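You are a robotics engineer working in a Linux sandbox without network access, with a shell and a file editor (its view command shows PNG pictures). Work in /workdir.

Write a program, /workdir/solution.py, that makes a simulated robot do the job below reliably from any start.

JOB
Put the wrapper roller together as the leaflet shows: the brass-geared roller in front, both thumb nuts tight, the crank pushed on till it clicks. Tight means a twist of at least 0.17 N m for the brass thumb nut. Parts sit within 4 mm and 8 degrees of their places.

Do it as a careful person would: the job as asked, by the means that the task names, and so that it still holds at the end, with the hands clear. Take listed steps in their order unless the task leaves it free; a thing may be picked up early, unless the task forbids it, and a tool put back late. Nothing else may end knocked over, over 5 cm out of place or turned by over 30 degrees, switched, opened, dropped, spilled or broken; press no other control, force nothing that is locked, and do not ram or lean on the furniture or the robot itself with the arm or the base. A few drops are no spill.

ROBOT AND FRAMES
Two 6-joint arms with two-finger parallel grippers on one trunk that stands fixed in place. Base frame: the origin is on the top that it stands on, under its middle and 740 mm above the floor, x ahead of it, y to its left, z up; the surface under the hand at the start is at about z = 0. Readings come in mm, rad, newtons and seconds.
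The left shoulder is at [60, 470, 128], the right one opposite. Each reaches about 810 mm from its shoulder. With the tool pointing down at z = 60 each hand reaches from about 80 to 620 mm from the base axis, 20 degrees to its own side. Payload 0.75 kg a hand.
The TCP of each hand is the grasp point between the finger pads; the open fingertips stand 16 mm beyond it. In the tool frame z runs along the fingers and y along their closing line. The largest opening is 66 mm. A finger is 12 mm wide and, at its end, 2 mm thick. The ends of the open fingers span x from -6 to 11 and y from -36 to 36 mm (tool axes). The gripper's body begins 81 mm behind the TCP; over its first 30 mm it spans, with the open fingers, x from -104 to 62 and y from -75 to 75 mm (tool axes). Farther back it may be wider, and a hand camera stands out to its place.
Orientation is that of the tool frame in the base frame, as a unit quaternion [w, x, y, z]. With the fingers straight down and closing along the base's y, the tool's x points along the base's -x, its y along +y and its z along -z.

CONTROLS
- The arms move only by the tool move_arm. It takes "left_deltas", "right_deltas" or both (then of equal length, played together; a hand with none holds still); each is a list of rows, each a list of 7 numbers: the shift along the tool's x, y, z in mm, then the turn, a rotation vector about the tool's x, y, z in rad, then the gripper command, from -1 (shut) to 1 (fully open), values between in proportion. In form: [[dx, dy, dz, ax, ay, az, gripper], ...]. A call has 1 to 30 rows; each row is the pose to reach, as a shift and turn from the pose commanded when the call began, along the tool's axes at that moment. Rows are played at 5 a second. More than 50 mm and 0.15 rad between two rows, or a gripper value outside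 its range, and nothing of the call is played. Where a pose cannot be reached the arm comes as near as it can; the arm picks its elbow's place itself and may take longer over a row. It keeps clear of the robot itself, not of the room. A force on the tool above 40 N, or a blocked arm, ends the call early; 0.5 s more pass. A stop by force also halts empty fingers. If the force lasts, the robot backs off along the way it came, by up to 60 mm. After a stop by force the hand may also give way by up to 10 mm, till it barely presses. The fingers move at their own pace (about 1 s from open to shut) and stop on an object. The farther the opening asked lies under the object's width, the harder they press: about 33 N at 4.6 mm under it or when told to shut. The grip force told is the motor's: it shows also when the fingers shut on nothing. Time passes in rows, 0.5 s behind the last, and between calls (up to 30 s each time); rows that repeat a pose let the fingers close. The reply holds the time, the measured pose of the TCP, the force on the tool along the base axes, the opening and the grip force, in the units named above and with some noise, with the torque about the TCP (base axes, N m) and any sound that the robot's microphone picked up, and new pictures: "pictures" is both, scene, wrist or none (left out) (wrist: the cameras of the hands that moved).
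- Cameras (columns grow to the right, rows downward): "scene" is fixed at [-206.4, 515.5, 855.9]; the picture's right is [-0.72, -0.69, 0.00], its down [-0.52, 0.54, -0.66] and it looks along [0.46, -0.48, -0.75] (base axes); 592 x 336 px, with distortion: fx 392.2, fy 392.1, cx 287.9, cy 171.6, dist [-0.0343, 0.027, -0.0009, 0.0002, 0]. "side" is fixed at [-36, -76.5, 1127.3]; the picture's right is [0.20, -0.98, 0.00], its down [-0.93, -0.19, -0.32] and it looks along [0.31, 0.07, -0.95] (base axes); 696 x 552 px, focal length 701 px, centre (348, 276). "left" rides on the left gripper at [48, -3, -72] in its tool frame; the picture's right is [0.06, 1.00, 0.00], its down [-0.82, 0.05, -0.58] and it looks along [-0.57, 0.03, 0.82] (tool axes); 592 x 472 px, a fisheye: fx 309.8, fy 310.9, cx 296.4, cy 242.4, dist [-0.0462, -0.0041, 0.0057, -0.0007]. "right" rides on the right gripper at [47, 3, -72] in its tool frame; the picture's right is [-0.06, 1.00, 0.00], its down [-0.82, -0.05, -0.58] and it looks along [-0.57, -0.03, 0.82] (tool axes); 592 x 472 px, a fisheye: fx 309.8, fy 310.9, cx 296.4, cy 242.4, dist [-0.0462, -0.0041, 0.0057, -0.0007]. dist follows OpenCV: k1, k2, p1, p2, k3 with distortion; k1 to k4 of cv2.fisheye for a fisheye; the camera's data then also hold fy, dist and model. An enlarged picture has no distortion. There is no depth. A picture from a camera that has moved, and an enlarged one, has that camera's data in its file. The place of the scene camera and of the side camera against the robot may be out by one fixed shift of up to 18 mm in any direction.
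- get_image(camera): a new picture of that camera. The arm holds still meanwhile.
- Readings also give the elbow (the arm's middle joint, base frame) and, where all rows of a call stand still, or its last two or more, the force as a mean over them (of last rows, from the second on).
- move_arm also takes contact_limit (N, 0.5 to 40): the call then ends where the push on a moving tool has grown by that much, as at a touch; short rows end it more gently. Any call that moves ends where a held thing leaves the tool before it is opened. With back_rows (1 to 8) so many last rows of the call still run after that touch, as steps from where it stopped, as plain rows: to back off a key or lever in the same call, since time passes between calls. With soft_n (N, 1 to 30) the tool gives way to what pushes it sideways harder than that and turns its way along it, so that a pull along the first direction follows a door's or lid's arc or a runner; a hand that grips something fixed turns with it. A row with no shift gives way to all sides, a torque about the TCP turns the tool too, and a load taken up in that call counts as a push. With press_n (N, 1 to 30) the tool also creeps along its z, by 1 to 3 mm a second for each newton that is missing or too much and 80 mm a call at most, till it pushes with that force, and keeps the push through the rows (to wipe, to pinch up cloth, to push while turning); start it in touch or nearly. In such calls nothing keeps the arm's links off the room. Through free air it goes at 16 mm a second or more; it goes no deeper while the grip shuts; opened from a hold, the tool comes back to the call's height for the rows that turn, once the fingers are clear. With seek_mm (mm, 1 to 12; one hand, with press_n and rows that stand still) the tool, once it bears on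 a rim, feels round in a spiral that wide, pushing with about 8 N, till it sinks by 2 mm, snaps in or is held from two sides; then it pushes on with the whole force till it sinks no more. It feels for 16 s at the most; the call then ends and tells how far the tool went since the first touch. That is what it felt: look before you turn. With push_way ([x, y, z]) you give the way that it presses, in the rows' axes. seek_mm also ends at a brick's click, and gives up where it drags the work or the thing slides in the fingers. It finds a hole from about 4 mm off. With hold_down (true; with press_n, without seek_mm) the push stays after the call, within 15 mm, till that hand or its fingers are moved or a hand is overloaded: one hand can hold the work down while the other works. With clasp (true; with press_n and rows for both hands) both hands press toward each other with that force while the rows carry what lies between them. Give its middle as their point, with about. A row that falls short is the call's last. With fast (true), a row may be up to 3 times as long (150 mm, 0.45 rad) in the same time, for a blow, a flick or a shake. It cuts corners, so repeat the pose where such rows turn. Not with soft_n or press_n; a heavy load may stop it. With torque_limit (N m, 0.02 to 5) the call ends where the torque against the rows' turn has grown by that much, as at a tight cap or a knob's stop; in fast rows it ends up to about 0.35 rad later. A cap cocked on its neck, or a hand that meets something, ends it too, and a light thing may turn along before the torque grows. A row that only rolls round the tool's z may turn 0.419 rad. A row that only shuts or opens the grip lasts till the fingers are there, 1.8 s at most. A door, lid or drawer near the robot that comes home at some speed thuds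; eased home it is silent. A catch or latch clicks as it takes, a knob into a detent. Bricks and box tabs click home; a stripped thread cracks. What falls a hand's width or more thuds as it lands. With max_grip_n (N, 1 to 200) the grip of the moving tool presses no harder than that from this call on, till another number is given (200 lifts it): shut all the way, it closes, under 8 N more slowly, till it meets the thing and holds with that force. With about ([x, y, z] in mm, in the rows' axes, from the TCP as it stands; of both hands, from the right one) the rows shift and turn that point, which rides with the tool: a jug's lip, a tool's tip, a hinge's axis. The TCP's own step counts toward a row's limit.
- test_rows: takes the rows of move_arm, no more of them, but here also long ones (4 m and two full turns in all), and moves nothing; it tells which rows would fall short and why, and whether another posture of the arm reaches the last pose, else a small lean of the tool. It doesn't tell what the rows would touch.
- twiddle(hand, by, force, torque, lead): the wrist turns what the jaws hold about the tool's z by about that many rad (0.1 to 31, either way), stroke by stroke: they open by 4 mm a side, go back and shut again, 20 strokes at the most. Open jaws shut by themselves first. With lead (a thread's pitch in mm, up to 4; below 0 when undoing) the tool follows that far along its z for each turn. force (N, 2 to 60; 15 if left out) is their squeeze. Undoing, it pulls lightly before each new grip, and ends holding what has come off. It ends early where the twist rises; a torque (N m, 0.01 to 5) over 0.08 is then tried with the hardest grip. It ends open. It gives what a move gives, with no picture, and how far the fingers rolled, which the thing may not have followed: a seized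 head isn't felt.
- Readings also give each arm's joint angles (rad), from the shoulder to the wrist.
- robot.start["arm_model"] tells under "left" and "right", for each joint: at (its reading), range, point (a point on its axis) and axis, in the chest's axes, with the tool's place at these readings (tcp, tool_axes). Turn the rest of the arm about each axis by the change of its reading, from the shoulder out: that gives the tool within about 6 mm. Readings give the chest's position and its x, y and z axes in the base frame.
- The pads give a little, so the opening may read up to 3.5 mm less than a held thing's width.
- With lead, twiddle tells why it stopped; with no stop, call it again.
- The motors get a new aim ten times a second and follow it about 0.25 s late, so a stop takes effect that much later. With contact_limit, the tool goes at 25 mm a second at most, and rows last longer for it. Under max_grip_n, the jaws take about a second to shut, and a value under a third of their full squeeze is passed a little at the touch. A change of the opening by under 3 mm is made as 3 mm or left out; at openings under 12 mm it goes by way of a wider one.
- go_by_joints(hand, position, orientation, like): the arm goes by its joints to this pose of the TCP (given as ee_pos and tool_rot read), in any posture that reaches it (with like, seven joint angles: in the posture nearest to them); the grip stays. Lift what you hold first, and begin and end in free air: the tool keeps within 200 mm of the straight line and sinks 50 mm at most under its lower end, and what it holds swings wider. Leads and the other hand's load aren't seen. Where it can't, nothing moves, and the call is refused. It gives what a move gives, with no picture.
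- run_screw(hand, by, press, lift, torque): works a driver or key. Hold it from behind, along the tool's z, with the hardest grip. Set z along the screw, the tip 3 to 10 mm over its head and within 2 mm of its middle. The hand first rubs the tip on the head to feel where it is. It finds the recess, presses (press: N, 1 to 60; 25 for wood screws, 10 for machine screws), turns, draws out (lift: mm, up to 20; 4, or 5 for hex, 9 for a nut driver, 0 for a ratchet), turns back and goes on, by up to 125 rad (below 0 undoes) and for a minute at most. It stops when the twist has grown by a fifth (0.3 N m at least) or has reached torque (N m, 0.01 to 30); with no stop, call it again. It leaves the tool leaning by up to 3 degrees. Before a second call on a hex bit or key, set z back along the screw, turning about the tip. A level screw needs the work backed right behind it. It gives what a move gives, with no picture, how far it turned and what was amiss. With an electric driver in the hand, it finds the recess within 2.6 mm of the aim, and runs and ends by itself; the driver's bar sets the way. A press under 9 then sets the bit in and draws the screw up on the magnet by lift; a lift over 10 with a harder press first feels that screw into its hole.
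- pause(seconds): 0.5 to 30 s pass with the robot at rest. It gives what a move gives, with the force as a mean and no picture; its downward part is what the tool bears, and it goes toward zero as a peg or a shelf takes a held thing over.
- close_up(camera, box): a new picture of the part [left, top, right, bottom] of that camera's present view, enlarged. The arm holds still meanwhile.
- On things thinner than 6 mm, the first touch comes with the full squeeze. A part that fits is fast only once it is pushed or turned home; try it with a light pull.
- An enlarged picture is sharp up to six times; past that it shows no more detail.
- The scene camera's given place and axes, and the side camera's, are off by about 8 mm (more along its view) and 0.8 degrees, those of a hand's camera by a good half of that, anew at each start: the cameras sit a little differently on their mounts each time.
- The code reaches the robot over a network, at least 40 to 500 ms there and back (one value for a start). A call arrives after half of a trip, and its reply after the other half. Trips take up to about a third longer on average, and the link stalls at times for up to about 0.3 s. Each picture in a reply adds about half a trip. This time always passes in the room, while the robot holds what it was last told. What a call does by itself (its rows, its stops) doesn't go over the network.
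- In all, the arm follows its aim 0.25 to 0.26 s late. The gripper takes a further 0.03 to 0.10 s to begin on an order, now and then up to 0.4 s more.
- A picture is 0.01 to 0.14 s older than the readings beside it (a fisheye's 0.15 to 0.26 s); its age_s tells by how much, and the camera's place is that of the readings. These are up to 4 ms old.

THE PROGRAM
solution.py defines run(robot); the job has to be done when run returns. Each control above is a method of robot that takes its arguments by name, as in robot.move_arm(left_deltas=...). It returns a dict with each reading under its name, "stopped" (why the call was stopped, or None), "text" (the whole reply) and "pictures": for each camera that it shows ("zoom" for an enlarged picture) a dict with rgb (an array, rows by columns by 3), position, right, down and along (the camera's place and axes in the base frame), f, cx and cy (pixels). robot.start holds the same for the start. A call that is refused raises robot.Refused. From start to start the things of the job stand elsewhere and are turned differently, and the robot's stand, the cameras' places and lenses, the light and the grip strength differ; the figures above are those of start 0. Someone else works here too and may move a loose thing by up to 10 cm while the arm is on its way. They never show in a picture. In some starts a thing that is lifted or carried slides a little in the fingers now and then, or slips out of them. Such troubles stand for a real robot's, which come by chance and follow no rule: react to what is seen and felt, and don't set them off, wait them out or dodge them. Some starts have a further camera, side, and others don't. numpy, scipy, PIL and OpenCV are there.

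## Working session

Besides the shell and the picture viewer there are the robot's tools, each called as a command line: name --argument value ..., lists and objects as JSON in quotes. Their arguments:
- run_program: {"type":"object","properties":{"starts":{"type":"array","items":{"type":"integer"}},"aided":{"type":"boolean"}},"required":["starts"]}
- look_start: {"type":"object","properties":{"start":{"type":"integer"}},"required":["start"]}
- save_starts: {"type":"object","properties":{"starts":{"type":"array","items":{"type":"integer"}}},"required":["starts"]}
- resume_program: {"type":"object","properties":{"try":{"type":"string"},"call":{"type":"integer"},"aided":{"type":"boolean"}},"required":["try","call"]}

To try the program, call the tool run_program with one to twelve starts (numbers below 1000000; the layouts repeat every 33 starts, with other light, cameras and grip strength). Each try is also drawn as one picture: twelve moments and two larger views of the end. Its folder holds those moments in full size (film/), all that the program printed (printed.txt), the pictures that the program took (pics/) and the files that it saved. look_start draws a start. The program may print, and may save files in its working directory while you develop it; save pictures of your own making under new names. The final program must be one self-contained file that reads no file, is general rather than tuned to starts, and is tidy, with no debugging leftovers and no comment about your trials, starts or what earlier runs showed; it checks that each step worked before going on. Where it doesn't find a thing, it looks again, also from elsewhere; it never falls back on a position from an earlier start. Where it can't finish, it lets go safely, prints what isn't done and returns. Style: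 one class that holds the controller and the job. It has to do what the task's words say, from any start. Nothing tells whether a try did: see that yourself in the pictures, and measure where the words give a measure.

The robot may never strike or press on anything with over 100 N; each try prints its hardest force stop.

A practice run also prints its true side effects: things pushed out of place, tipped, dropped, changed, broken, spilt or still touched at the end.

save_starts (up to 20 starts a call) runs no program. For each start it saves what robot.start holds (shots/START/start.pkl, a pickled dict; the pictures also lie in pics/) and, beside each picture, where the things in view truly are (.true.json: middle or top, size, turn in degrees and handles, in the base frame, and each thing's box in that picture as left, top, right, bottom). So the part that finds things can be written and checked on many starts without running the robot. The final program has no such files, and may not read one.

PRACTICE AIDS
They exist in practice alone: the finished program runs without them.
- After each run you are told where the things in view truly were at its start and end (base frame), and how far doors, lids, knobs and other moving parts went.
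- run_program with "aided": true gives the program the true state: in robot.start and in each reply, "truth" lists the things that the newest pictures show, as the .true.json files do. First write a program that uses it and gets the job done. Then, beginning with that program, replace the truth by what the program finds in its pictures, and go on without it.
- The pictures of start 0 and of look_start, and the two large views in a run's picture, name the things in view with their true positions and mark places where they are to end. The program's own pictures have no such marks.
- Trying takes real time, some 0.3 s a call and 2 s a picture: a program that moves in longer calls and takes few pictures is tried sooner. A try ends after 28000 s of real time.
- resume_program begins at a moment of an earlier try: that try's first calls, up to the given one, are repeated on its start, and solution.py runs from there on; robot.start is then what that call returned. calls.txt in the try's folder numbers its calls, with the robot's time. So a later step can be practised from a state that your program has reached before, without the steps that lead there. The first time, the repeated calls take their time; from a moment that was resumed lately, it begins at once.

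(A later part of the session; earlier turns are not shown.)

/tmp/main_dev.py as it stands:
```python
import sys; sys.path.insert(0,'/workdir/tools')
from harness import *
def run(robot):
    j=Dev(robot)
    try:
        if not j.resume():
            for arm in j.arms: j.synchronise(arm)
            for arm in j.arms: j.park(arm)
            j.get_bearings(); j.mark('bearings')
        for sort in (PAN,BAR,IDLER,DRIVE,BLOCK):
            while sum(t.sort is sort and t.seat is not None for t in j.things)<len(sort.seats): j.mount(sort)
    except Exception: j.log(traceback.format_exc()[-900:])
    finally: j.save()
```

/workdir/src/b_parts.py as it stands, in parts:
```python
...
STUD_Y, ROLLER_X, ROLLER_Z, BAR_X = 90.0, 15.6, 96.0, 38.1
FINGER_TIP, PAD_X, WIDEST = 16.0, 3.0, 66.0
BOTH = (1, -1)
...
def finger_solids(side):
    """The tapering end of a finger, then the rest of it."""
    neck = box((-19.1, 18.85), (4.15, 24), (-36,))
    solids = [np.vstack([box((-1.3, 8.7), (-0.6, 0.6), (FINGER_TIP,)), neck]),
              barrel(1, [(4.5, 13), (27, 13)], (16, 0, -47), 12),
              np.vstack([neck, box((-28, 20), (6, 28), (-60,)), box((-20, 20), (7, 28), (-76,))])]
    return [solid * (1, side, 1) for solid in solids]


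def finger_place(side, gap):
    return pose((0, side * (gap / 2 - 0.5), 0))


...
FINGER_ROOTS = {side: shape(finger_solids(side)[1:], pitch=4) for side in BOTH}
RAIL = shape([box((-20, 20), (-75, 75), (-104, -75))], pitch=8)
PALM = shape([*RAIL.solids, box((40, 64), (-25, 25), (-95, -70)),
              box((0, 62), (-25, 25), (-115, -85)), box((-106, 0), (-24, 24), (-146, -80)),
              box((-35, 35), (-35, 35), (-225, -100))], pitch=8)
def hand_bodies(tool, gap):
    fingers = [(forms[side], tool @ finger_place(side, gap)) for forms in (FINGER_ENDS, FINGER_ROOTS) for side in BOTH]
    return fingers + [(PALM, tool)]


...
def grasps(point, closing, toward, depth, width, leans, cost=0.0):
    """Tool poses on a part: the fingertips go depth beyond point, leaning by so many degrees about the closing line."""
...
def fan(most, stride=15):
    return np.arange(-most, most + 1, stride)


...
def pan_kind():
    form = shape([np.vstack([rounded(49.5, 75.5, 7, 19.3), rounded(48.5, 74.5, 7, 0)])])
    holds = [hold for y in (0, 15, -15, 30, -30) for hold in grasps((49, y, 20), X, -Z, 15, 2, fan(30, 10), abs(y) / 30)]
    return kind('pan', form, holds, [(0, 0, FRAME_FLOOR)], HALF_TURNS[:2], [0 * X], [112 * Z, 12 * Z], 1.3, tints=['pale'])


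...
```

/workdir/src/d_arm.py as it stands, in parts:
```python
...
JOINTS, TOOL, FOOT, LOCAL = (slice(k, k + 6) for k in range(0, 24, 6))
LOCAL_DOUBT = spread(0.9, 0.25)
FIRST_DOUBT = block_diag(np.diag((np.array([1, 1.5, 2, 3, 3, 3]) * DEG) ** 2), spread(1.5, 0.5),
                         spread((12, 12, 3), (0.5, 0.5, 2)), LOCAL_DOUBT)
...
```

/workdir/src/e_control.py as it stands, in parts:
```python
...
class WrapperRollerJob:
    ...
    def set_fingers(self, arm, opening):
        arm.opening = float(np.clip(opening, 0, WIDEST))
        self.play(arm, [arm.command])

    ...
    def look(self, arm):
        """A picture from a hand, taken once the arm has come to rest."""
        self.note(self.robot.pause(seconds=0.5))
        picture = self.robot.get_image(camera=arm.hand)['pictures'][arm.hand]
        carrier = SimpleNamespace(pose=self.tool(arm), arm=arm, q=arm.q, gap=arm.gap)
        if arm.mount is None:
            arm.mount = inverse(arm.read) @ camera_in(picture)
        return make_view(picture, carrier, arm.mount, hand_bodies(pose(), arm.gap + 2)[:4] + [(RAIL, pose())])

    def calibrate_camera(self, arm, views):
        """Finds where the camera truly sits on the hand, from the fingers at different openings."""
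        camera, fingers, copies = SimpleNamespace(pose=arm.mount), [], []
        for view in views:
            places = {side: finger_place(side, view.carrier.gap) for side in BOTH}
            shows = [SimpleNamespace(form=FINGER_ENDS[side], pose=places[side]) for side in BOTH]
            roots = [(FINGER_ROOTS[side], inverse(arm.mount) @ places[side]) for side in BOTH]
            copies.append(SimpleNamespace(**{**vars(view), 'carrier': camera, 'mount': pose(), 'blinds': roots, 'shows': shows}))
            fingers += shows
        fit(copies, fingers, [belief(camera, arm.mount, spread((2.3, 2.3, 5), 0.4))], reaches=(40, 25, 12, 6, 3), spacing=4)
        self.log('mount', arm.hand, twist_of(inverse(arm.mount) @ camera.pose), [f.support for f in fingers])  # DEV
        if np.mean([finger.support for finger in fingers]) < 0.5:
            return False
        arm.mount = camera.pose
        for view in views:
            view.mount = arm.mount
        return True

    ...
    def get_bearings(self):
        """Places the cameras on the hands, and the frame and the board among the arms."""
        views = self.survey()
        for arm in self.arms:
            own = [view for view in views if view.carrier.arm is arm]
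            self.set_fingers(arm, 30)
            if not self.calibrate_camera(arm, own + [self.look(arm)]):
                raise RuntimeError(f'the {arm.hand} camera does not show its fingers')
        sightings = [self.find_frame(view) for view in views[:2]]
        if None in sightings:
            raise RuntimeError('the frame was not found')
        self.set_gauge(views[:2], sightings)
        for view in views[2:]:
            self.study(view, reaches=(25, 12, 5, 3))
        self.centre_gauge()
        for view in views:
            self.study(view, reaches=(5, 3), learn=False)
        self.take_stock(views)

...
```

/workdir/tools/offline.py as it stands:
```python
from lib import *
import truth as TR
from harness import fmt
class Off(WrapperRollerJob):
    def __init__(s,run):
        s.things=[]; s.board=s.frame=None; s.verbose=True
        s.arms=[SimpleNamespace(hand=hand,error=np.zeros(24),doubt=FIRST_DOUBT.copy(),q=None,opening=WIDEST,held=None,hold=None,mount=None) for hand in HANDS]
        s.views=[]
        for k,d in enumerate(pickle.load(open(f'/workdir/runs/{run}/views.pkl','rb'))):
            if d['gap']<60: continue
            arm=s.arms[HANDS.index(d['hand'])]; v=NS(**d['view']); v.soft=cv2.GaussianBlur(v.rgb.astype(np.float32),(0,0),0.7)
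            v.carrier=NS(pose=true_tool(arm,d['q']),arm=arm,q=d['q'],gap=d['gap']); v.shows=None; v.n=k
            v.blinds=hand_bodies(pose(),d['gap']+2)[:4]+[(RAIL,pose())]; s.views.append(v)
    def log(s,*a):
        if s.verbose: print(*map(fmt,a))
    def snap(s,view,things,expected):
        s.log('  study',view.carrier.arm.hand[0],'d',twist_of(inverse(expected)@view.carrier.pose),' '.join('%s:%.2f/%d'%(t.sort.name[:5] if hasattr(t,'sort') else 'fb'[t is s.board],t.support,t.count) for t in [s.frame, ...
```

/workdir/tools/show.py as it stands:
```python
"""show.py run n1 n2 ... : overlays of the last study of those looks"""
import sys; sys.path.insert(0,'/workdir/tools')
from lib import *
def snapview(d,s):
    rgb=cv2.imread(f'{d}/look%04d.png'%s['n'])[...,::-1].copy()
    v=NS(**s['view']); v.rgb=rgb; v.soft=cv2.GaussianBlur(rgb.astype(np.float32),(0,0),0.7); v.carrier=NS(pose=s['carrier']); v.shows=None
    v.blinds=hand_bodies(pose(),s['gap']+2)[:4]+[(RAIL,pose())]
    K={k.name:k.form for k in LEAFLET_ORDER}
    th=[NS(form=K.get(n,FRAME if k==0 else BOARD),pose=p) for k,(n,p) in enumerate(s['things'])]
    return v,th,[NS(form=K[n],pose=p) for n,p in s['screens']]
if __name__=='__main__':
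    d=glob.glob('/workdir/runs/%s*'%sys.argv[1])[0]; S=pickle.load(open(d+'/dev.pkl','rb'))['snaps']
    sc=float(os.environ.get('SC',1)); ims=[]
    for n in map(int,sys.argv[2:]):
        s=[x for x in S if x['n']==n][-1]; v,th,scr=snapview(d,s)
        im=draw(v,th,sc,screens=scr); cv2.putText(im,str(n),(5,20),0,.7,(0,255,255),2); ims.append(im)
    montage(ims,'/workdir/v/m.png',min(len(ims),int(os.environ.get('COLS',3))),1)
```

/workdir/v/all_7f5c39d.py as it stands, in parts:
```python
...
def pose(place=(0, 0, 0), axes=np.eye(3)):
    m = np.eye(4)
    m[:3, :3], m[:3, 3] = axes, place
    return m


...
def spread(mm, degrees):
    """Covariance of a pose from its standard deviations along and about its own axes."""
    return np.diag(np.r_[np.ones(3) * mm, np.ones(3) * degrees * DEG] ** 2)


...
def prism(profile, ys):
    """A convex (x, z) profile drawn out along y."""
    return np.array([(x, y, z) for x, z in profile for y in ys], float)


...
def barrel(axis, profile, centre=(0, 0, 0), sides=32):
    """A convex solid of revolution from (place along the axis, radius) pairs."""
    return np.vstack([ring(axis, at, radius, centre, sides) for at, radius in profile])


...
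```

```bash
cd /workdir; python3 - <<'E'
import re
p='src/b_parts.py'; s=open(p).read()
s=s.replace("""    neck = box((-19.1, 18.85), (4.15, 24), (-36,))
    solids = [np.vstack([box((-1.3, 8.7), (-0.6, 0.6), (FINGER_TIP,)), neck]),
              barrel(1, [(4.5, 13), (27, 13)], (16, 0, -47), 12),
              np.vstack([neck, box((-28, 20), (6, 28), (-60,)), box((-20, 20), (7, 28), (-76,))])]""",
"""    neck = box((-19.5, 19), (5.05, 24.8), (-36,))
    solids = [np.vstack([box((-1.4, 8.6), (0.05, 1.8), (FINGER_TIP,)), neck]),
              barrel(1, [(5, 13), (27.5, 13)], (16, 0, -47), 12),
              np.vstack([neck, box((-28, 20), (6.5, 28.5), (-60,)), box((-20, 20), (7.5, 28.5), (-80,))])]""")
s=s.replace("pose((0, side * (gap / 2 - 0.5), 0))","pose((0, side * gap / 2, 0))")
s=s.replace("box((-20, 20), (-75, 75), (-104, -75))","box((-20, 20), (-75, 75), (-108, -79))")
s=s.replace("box((-106, 0), (-24, 24), (-146, -80)),","prism([(0, -146), (-106, -146), (-106, -82), (-85, -84), (-55, -90), (0, -90)], (-24, 24)),")
s=s.replace("FINGER_TIP, PAD_X, WIDEST = 16.0, 3.0, 66.0","FINGER_TIP, PAD_X, WIDEST = 16.0, 3.5, 66.0")
s=s.replace("grasps((49, y, 20), X, -Z, 15, 2, fan(30, 10), abs(y) / 30)","grasps((49, y, 20), X, -Z, 14, 2, fan(30, 10), abs(y) / 30)")
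s=s.replace("[112 * Z, 12 * Z], 1.3, tints=['pale'])","[112 * Z, 12 * Z], 1.3, drop=6,\n                tints=['pale'])")
open(p,'w').write(s)
p='src/e_control.py'; s=open(p).read()
s=s.replace("hand_bodies(pose(), arm.gap + 2)[:4]","hand_bodies(pose(), arm.gap)[:4]")
s=s.replace("""            own = [view for view in views if view.carrier.arm is arm]
            self.set_fingers(arm, 30)
            if not self.calibrate_camera(arm, own + [self.look(arm)]):
""","""            if not self.calibrate_camera(arm, [view for view in views if view.carrier.arm is arm]):
""")
s=s.replace("from the fingers at different openings","from the fingers in its pictures")
open(p,'w').write(s)
p='src/d_arm.py'; s=open(p).read()
s=s.replace("spread(1.5, 0.5),","spread(0.6, 0.25),").replace("LOCAL_DOUBT = spread(0.9, 0.25)","LOCAL_DOUBT = spread(0.6, 0.18)")
s=s.replace("np.array([1, 1.5, 2, 3, 3, 3])","np.array([1, 0.7, 0.8, 3.5, 1.2, 2.5])")
open(p,'w').write(s)
E
sed -i "s/s\['gap'\]+2/s['gap']/" tools/show.py; sed -i "s/d\['gap'\]+2/d['gap']/" tools/offline.py; python3 tools/plantest.py 0 5 9 19 25 26 12 3 2>&1
```

```text
0 [415   0] pan:l1.2/0d3 | bar:r0.8/30 | bar:r8.9/0 l2.9/90 | idle:l1.8/30d21 | driv:l3.3/33d27 | bloc:l0.0/0 | bloc:r0.5/0 | nut:r0.8/0 | nut:r0.4/0 l0.3/0 | guar:r3.1/0 l3.1/3d12 | hopp:r0.0/40 | cran:r0.5/15 24s
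5 [415   0] pan:l1.2/0d3 | bar:r0.8/30 | bar:r0.9/15 | idle:l1.8/30d21 | driv:l3.3/33d27 | bloc:l0.0/0 | bloc:r0.5/0 | nut:l0.5/0 | nut:r0.8/0 | guar:r3.1/0 l3.1/3d12 | hopp:r0.0/40 | cran:r0.5/15 8s
9 [415   0] pan:l1.2/0d3 | bar:r1.1/30 | bar:r0.9/15 | idle:l1.8/30d21 | driv:l3.3/33d27 | bloc:r6.1/90d12 | bloc:l4.2/90d12 | nut:r0.8/0 | nut:r0.4/0 l0.3/0 | guar:r3.1/0 l3.1/3d12 | hopp:r0.0/40 | cran:r0.5/15 15s
19 [415   0] pan:l1.3/0d3 | bar:r0.8/30 | bar:r0.9/15 | idle:l1.8/30d21 | driv:l3.3/33d27 | bloc:l4.4/90d12 | bloc:r5.0/90d12 | nut:l0.4/0 | nut:r0.8/0 | guar:r3.1/0 l3.1/3d12 | hopp:r0.0/40 | cran:r0.5/15 8s
25 [415 -50] pan:l3.6/10d6 | bar:r3.1/90 | bar:r0.5/15 | idle:l2.4/31d24 | driv:l3.6/42d27 | bloc:r0.5/0 | bloc:l0.5/15 | nut:r0.6/0 | nut:r1.9/0 l1.8/6 | guar:r3.1/0 l3.1/3d12 | hopp:r0.0/40 | cran:r0.5/15 15s
26 [415   0] pan:l1.2/0d3 | bar:r0.8/30 | bar:r0.9/15 | idle:l1.8/30d21 | driv:l3.3/33d27 | bloc:l4.2/90d12 | bloc:r0.5/0 | nut:r0.8/0 | nut:r0.4/0 l0.3/0 | guar:r3.1/0 l3.1/3d12 | hopp:r0.0/40 | cran:r0.5/15 14s
12 [415   0] pan:l1.2/0d3 | bar:r0.8/30 | bar:r0.9/15 | idle:l1.8/30d21 | driv:l3.3/33d27 | bloc:l0.0/0 | bloc:r1.7/30 | nut:r0.8/0 | nut:r0.6/0 l0.3/0 | guar:r3.1/0 l3.1/3d12 | hopp:r0.0/40 | cran:r0.5/15 12s
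3 [415   0] pan:l1.2/0d3 | bar:r0.8/30 | bar:r0.9/15 | idle:l1.8/30d21 | driv:l3.3/33d27 | bloc:l0.0/0 | bloc:r0.5/0 | nut:r0.8/0 | nut:r0.4/0 l0.3/0 | guar:r3.1/0 l3.1/3d12 | hopp:r0.0/40 | cran:r0.5/15 13s
```

```bash
cd /workdir; sed -i 's/np.array(\[1, 0.7, 0.8, 3.5, 1.2, 2.5\])/np.array([1.2, 1, 1.2, 3.5, 1.8, 3])/' src/d_arm.py; cp /tmp/main_dev.py tools/main_dev.py; cp tools/main_dev.py solution.py
```

```text
(no output)
```

run_program --starts '[5,12]' --aided true

```text
start 5: the program ran to its end; ended at 71 s after 41 calls; force stops 0; side effects: none; picture: runs/021_start5/film.png
truly, at the start (base frame, mm): steel flour pan middle [274.0, 270.0, 18.0], turned -166.0 degrees; white wiper bar middle [515.0, -290.0, 23.0], turned -90.0 degrees; drive roller middle [490.0, 281.0, 25.0], turned 0.0 degrees; blue bearing block middle [280.0, 145.0, 23.0], turned 0.0 degrees; white wiper bar middle [470.0, -290.0, 23.0], turned -90.0 degrees; idler roller middle [420.0, 292.0, 25.0], turned 0.0 degrees; blue bearing block middle [225.0, 52.0, 19.0], turned 55.0 degrees; yellow hopper middle [204.0, -325.0, 26.0], turned -55.0 degrees; grey gear guard middle [375.0, -195.0, 58.0], turned -90.0 degrees; brass thumb nut middle [294.0, -44.0, 17.0], turned 3.0 degrees; brass thumb nut middle [275.0, -155.0, 17.0], turned -90.0 degrees; crank middle [400.0, -317.0, 19.0], turned 0.0 degrees; red roller frame middle [415.0, 14.0, 77.0], turned -90.0 degrees; green drying board middle [385.0, 0.0, 11.0], turned -90.0 degrees; wrapper roller leaflet middle [637.0, 0.0, 133.0], turned -90.0 degrees
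truly, at the end (base frame, mm): steel flour pan middle [278.0, 268.0, 18.0], turned -172.0 degrees; white wiper bar middle [515.0, -290.0, 23.0], turned -90.0 degrees; drive roller middle [490.0, 281.0, 25.0], turned 0.0 degrees; blue bearing block middle [280.0, 145.0, 23.0], turned 0.0 degrees; white wiper bar middle [470.0, -290.0, 23.0], turned -90.0 degrees; idler roller middle [420.0, 292.0, 25.0], turned 0.0 degrees; blue bearing block middle [225.0, 52.0, 19.0], turned 55.0 degrees; yellow hopper middle [204.0, -325.0, 26.0], turned -55.0 degrees; grey gear guard middle [375.0, -195.0, 58.0], turned -90.0 degrees; brass thumb nut middle [294.0, -44.0, 17.0], turned 3.0 degrees; brass thumb nut middle [275.0, -155.0, 17.0], turned -90.0 degrees; crank middle [400.0, -317.0, 19.0], turned 0.0 degrees; red roller frame middle [415.0, 14.0, 77.0], turned -90.0 degrees; green drying board middle [385.0, 0.0, 11.0], turned -90.0 degrees; delivery label middle [295.0, -650.0, 75.0], turned -90.0 degrees; label feeder middle [321.0, -650.0, 38.0], turned -90.0 degrees
calls 41 pics 10 real 61 cpu 16

start 12: the program ran to its end; ended at 104 s after 59 calls; force stops 0; side effects: roll pan is still touched; picture: runs/021_start12/film.png
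truly, at the start (base frame, mm): steel flour pan middle [307.0, 354.0, 18.0], turned -176.0 degrees; white wiper bar middle [515.0, -290.0, 23.0], turned -90.0 degrees; drive roller middle [490.0, 281.0, 25.0], turned 0.0 degrees; blue bearing block middle [151.0, -46.0, 15.0], turned -75.0 degrees; white wiper bar middle [470.0, -290.0, 23.0], turned -90.0 degrees; idler roller middle [420.0, 292.0, 25.0], turned 0.0 degrees; blue bearing block middle [274.0, 184.0, 23.0], turned 175.0 degrees; yellow hopper middle [199.0, -313.0, 26.0], turned 47.0 degrees; grey gear guard middle [375.0, -195.0, 58.0], turned -90.0 degrees; brass thumb nut middle [275.0, -85.0, 17.0], turned -90.0 degrees; brass thumb nut middle [295.0, -172.0, 17.0], turned 2.0 degrees; crank middle [400.0, -317.0, 19.0], turned 0.0 degrees; red roller frame middle [415.0, 14.0, 77.0], turned -90.0 degrees; green drying board middle [385.0, 0.0, 11.0], turned -90.0 degrees; wrapper roller leaflet middle [644.0, 4.0, 133.0], turned -90.0 degrees
truly, at the end (base frame, mm): steel flour pan middle [413.0, -1.0, 128.0], turned 89.0 degrees; white wiper bar middle [515.0, -290.0, 23.0], turned -90.0 degrees; drive roller middle [490.0, 281.0, 25.0], turned 0.0 degrees; blue bearing block middle [151.0, -46.0, 15.0], turned -75.0 degrees; white wiper bar middle [470.0, -290.0, 23.0], turned -90.0 degrees; idler roller middle [420.0, 292.0, 25.0], turned 0.0 degrees; blue bearing block middle [274.0, 184.0, 23.0], turned 175.0 degrees; yellow hopper middle [199.0, -313.0, 26.0], turned 47.0 degrees; grey gear guard middle [375.0, -195.0, 58.0], turned -90.0 degrees; brass thumb nut middle [275.0, -85.0, 17.0], turned -90.0 degrees; brass thumb nut middle [295.0, -172.0, 17.0], turned 2.0 degrees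; crank middle [400.0, -317.0, 19.0], turned 0.0 degrees; red roller frame middle [415.0, 14.0, 77.0], turned -90.0 degrees; green drying board middle [385.0, 0.0, 11.0], turned -90.0 degrees; wrapper roller leaflet middle [644.0, 4.0, 133.0], turned -90.0 degrees; delivery label middle [295.0, -650.0, 75.0], turned -90.0 degrees
calls 59 pics 13 real 96 cpu 17
```

```bash
cd /workdir; cut -c1-200 runs/021_start5/log.txt | grep -v candidate; echo; grep -v candidate runs/021_start12/log.txt | cut -c1-200 | tail -42
```

```text
  29   40 mount left [-3.7 -4.4 -7.0 0.2 -0.0 -0.4] [0.96 0.90 0.96 0.77 0.96 0.90 0.95 0.90]
  29   40 mount right [1.8 1.6 6.5 -0.2 -0.0 0.1] [0.95 0.97 0.95 0.97 0.95 0.97 0.92 0.95]
  29   40   frame 0.94 155 [420.9 0.5 0.0 0.0 -0.0 0.9]
  29   40   frame 0.41 145 [431.7 -46.3 0.0 0.0 0.0 0.7]
  29   40   frame 0.22 151 [440.5 -131.2 0.0 0.0 0.0 18.5]
  29   40   frame 0.16 150 [424.7 -98.6 -0.0 0.0 -0.0 -161.6]
  29   40   frame 0.95 157 [429.4 -9.3 -0.0 -0.0 -0.0 -3.5]
  29   40   frame 0.56 140 [433.3 10.8 -0.0 -0.0 -0.0 177.5]
  29   40   frame 0.19 156 [456.5 112.4 0.0 0.0 0.0 158.1]
  29   40   frame 0.18 132 [480.5 153.6 -0.0 0.0 0.0 159.4]
  29   40   study l d [-7.9 7.0 -0.6 2.5 -0.1 0.9] f:0.97/152 b:0.69/156
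  29   40   study r d [-0.9 -1.0 -2.1 -2.7 -1.1 -0.7] f:0.96/153 b:0.65/142
  29   40   study l d [3.1 0.1 2.2 -0.2 0.2 0.2] f:0.74/82 b:0.67/181
  29   40   study r d [-1.7 -1.4 -0.6 -0.3 -0.1 -0.4] f:0.57/57 b:0.71/166
  29   40   study l d [-0.9 -0.0 -1.0 0.1 0.0 0.1] f:0.90/58 b:0.83/135
  29   40   study r d [1.1 -0.8 0.5 -0.2 0.1 -0.1] f:0.79/45 b:0.95/136
  29   40   study l d [-0.0 2.0 -0.2 -0.0 0.0 0.0] f:0.95/104 b:0.74/116
  29   40   study r d [0.1 -1.2 1.2 0.0 0.0 -0.0] f:0.89/107 b:0.65/138
  29   40   study l d [-0.0 -0.2 0.1 -0.0 0.0 -0.0] f:0.96/151 b:0.69/155
  29   40   study r d [-0.0 0.2 0.2 0.0 0.0 0.0] f:0.96/153 b:0.65/140
  29   40   study l d [-0.0 0.0 0.0 0.0 -0.0 -0.0] f:0.75/81 b:0.67/180
  29   40   study r d [-0.1 -0.0 -0.1 -0.0 0.0 -0.0] f:0.57/57 b:0.70/166
  29   40   study l d [-0.3 -0.0 -0.1 0.0 0.0 0.0] f:0.90/58 b:0.83/134
  29   40   study r d [-0.2 -0.1 -0.1 -0.0 0.0 -0.0] f:0.81/45 b:0.94/135
  29   40   study l d [-0.1 0.1 0.1 -0.0 -0.0 -0.0] f:0.96/103 b:0.75/115
  29   40   study r d [-0.0 -0.1 0.2 0.0 0.0 0.0] f:0.89/107 b:0.64/138
  29   40 MARK bearings
  29   40 PLAN pan left 1.56 open 26 to [415.9 3.3 18.0 0.0 0.0 0.3] 3 16
  33   60   study l d [0.8 1.5 0.5 -0.1 0.2 0.3] f:0.88/64 b:0.88/49
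  33   60   study l d [0.8 0.9 0.3 -0.1 0.3 0.3] f:0.87/63 b:0.85/52 pan:0.96/109
  33   60   seen [3.4 2.4 -1.0 -2.6 1.7 -2.6]
  36   64   at grasp [0.4 0.3 0.8 -0.0 -0.2 0.1]
  37   66   shut [1.6 2.2 2.4 -0.6 0.2 -0.2] 2.50
  40   68   study l d [0.2 0.4 0.3 -0.0 0.1 0.1] f:0.94/97 b:0.77/23 pan:0.77/74
  40   68   hold [-3.1 -1.6 -5.3 -0.3 9.6 -2.4] 0.00
  40   68 MARK held pan
  41   71 stopped left stopped in row 1 (left hand): the held thing left the tool; the commanded pose is now the measured one
  41   71                                                ~~~~~~~^^^^^^
  File "/workdir/v/all_7d7f104c.py", line 1450, in mount
    self.deliver(plan.arm, plan.leave)
    ~~~~~~~~~~~~^^^^^^^^^^^^^^^^^^^^^^
  File "/workdir/v/all_7d7f104c.py", line 1425, in deliver
    self.travel(arm, self.reach(arm, self.tool_for(arm, target, target.route[0])))
    ~~~~~~~~~~~^^^^^^^^^^^^^^^^^^^^^^^^^^^^^^^^^^^^^^^^^^^^^^^^^^^^^^^^^^^^^^^^^^^
  File "/workdir/v/all_7d7f104c.py", line 1028, in travel
    self.follow(arm, best_path, 0.7 if arm.held else 1.0, learn=0.5)
    ~~~~~~~~~~~^^^^^^^^^^^^^^^^^^^^^^^^^^^^^^^^^^^^^^^^^^^^^^^^^^^^^
  File "/workdir/v/all_7d7f104c.py", line 940, in follow
    raise RuntimeError(f'the {arm.hand} arm was stopped: {self.reply["stopped"]}')
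RuntimeError: the left arm was stopped: stopped in row 1 (left hand): the held thing left the tool; the commanded pose is now the measured one


  29   40   study l d [-0.3 2.3 1.4 -0.0 0.0 0.0] f:0.91/111 b:0.70/111
  29   40   study r d [-0.4 0.5 0.5 0.0 0.0 0.0] f:0.93/107 b:0.66/133
  29   40   study l d [-0.1 -0.4 0.3 -0.0 0.1 -0.0] f:0.97/152 b:0.78/144
  29   40   study r d [0.0 0.1 0.1 -0.0 0.0 -0.0] f:0.96/146 b:0.60/150
  29   40   study l d [-0.1 0.1 0.0 0.0 -0.0 -0.0] f:0.67/96 b:0.80/184
  29   40   study r d [-0.2 0.2 0.1 0.0 0.0 0.0] f:0.69/72 b:0.64/164
  29   40   study l d [-0.3 0.2 0.1 0.0 0.1 0.0] f:0.87/42 b:0.97/111
  29   40   study r d [-0.3 -0.1 -0.0 -0.0 0.0 -0.0] f:0.90/47 b:0.95/130
  29   40   study l d [-0.1 0.1 0.2 -0.0 0.0 -0.0] f:0.91/111 b:0.68/111
  29   40   study r d [-0.2 0.1 0.1 0.0 -0.0 0.0] f:0.94/107 b:0.66/133
  29   40 MARK bearings
  29   40 PLAN pan left 1.49 open 26 to [418.7 3.9 18.0 0.0 0.0 -0.1] 3 16
  34   62   study l d [-1.3 -2.9 0.7 0.8 -0.7 0.3] f:0.64/11 b:0.86/47
  34   62   study l d [-1.4 -2.4 0.2 0.8 -0.5 0.4] f:0.70/11 b:0.86/47 pan:0.94/49
  34   62   seen [3.2 -1.3 -0.6 -0.5 -0.2 -0.2]
  36   66   at grasp [0.4 0.3 -0.0 0.0 -0.0 0.3]
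  37   67   shut [-0.8 0.2 0.7 0.3 -0.3 0.4] 2.40
  40   70   study l d [-0.5 -0.2 0.1 0.0 -0.1 0.1] f:0.62/5 b:0.90/27 pan:0.97/100
  40   70   hold [1.0 0.7 1.1 -0.2 -1.0 -1.2] 2.30
  40   70 MARK held pan
  46   90   study l d [0.9 -0.2 0.8 0.1 0.6 -0.2] f:0.90/46 b:0.94/50 pan:0.92/97
  46   90   hold [-1.0 -0.6 -0.8 -0.5 1.4 0.1] 2.30
  48   93   align 10.18 0.54
  50   94   study l d [0.9 -0.1 0.5 -0.1 -0.0 0.0] f:0.92/55 b:0.94/50 pan:0.97/100
  50   94   hold [0.5 0.1 0.4 0.1 -1.1 -0.1] 2.30
  54  100   align 5.37 0.74
  56  101   study l d [0.2 -0.1 0.6 -0.0 -0.0 0.0] f:0.93/53 b:0.94/49 pan:0.95/100
  56  101   hold [0.1 -0.1 0.1 -0.1 -0.0 -0.0] 2.30
  57  103   align 0.68 0.91
  58  104     step 88.91 [-0.18 -0.11 -0.22] [8.70 -12.40 0.40]
  59  104     step 77.80 [-0.10 -0.38 5.76] [7.10 -9.60 2.90]
  59  104 Traceback (most recent call last):
  File "solution.py", line 11, in run
    while sum(t.sort is sort and t.seat is not None for t in j.things)<len(sort.seats): j.mount(sort)
                                                                                        ~~~~~~~^^^^^^
  File "/workdir/v/all_7d7f104c.py", line 1450, in mount
    self.deliver(plan.arm, plan.leave)
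    ~~~~~~~~~~~~^^^^^^^^^^^^^^^^^^^^^^
  File "/workdir/v/all_7d7f104c.py", line 1428, in deliver
    raise RuntimeError(f'the {arm.held.sort.name} was held up on its way')
RuntimeError: the pan was held up on its way
```

```bash
cd /workdir; SC=1.6 COLS=2 python3 tools/show.py 021_start12 34 56; cp v/m.png v/m1.png;  SC=1.6 COLS=2 python3 tools/show.py 021_start5 33 40; python3 - <<'E'
import cv2,numpy as np
a=cv2.imread('/workdir/v/m1.png'); b=cv2.imread('/workdir/v/m.png'); cv2.imwrite('/workdir/v/m.png',np.vstack([a[:600],b[:600]]))
E
```

```text
(no output)
```

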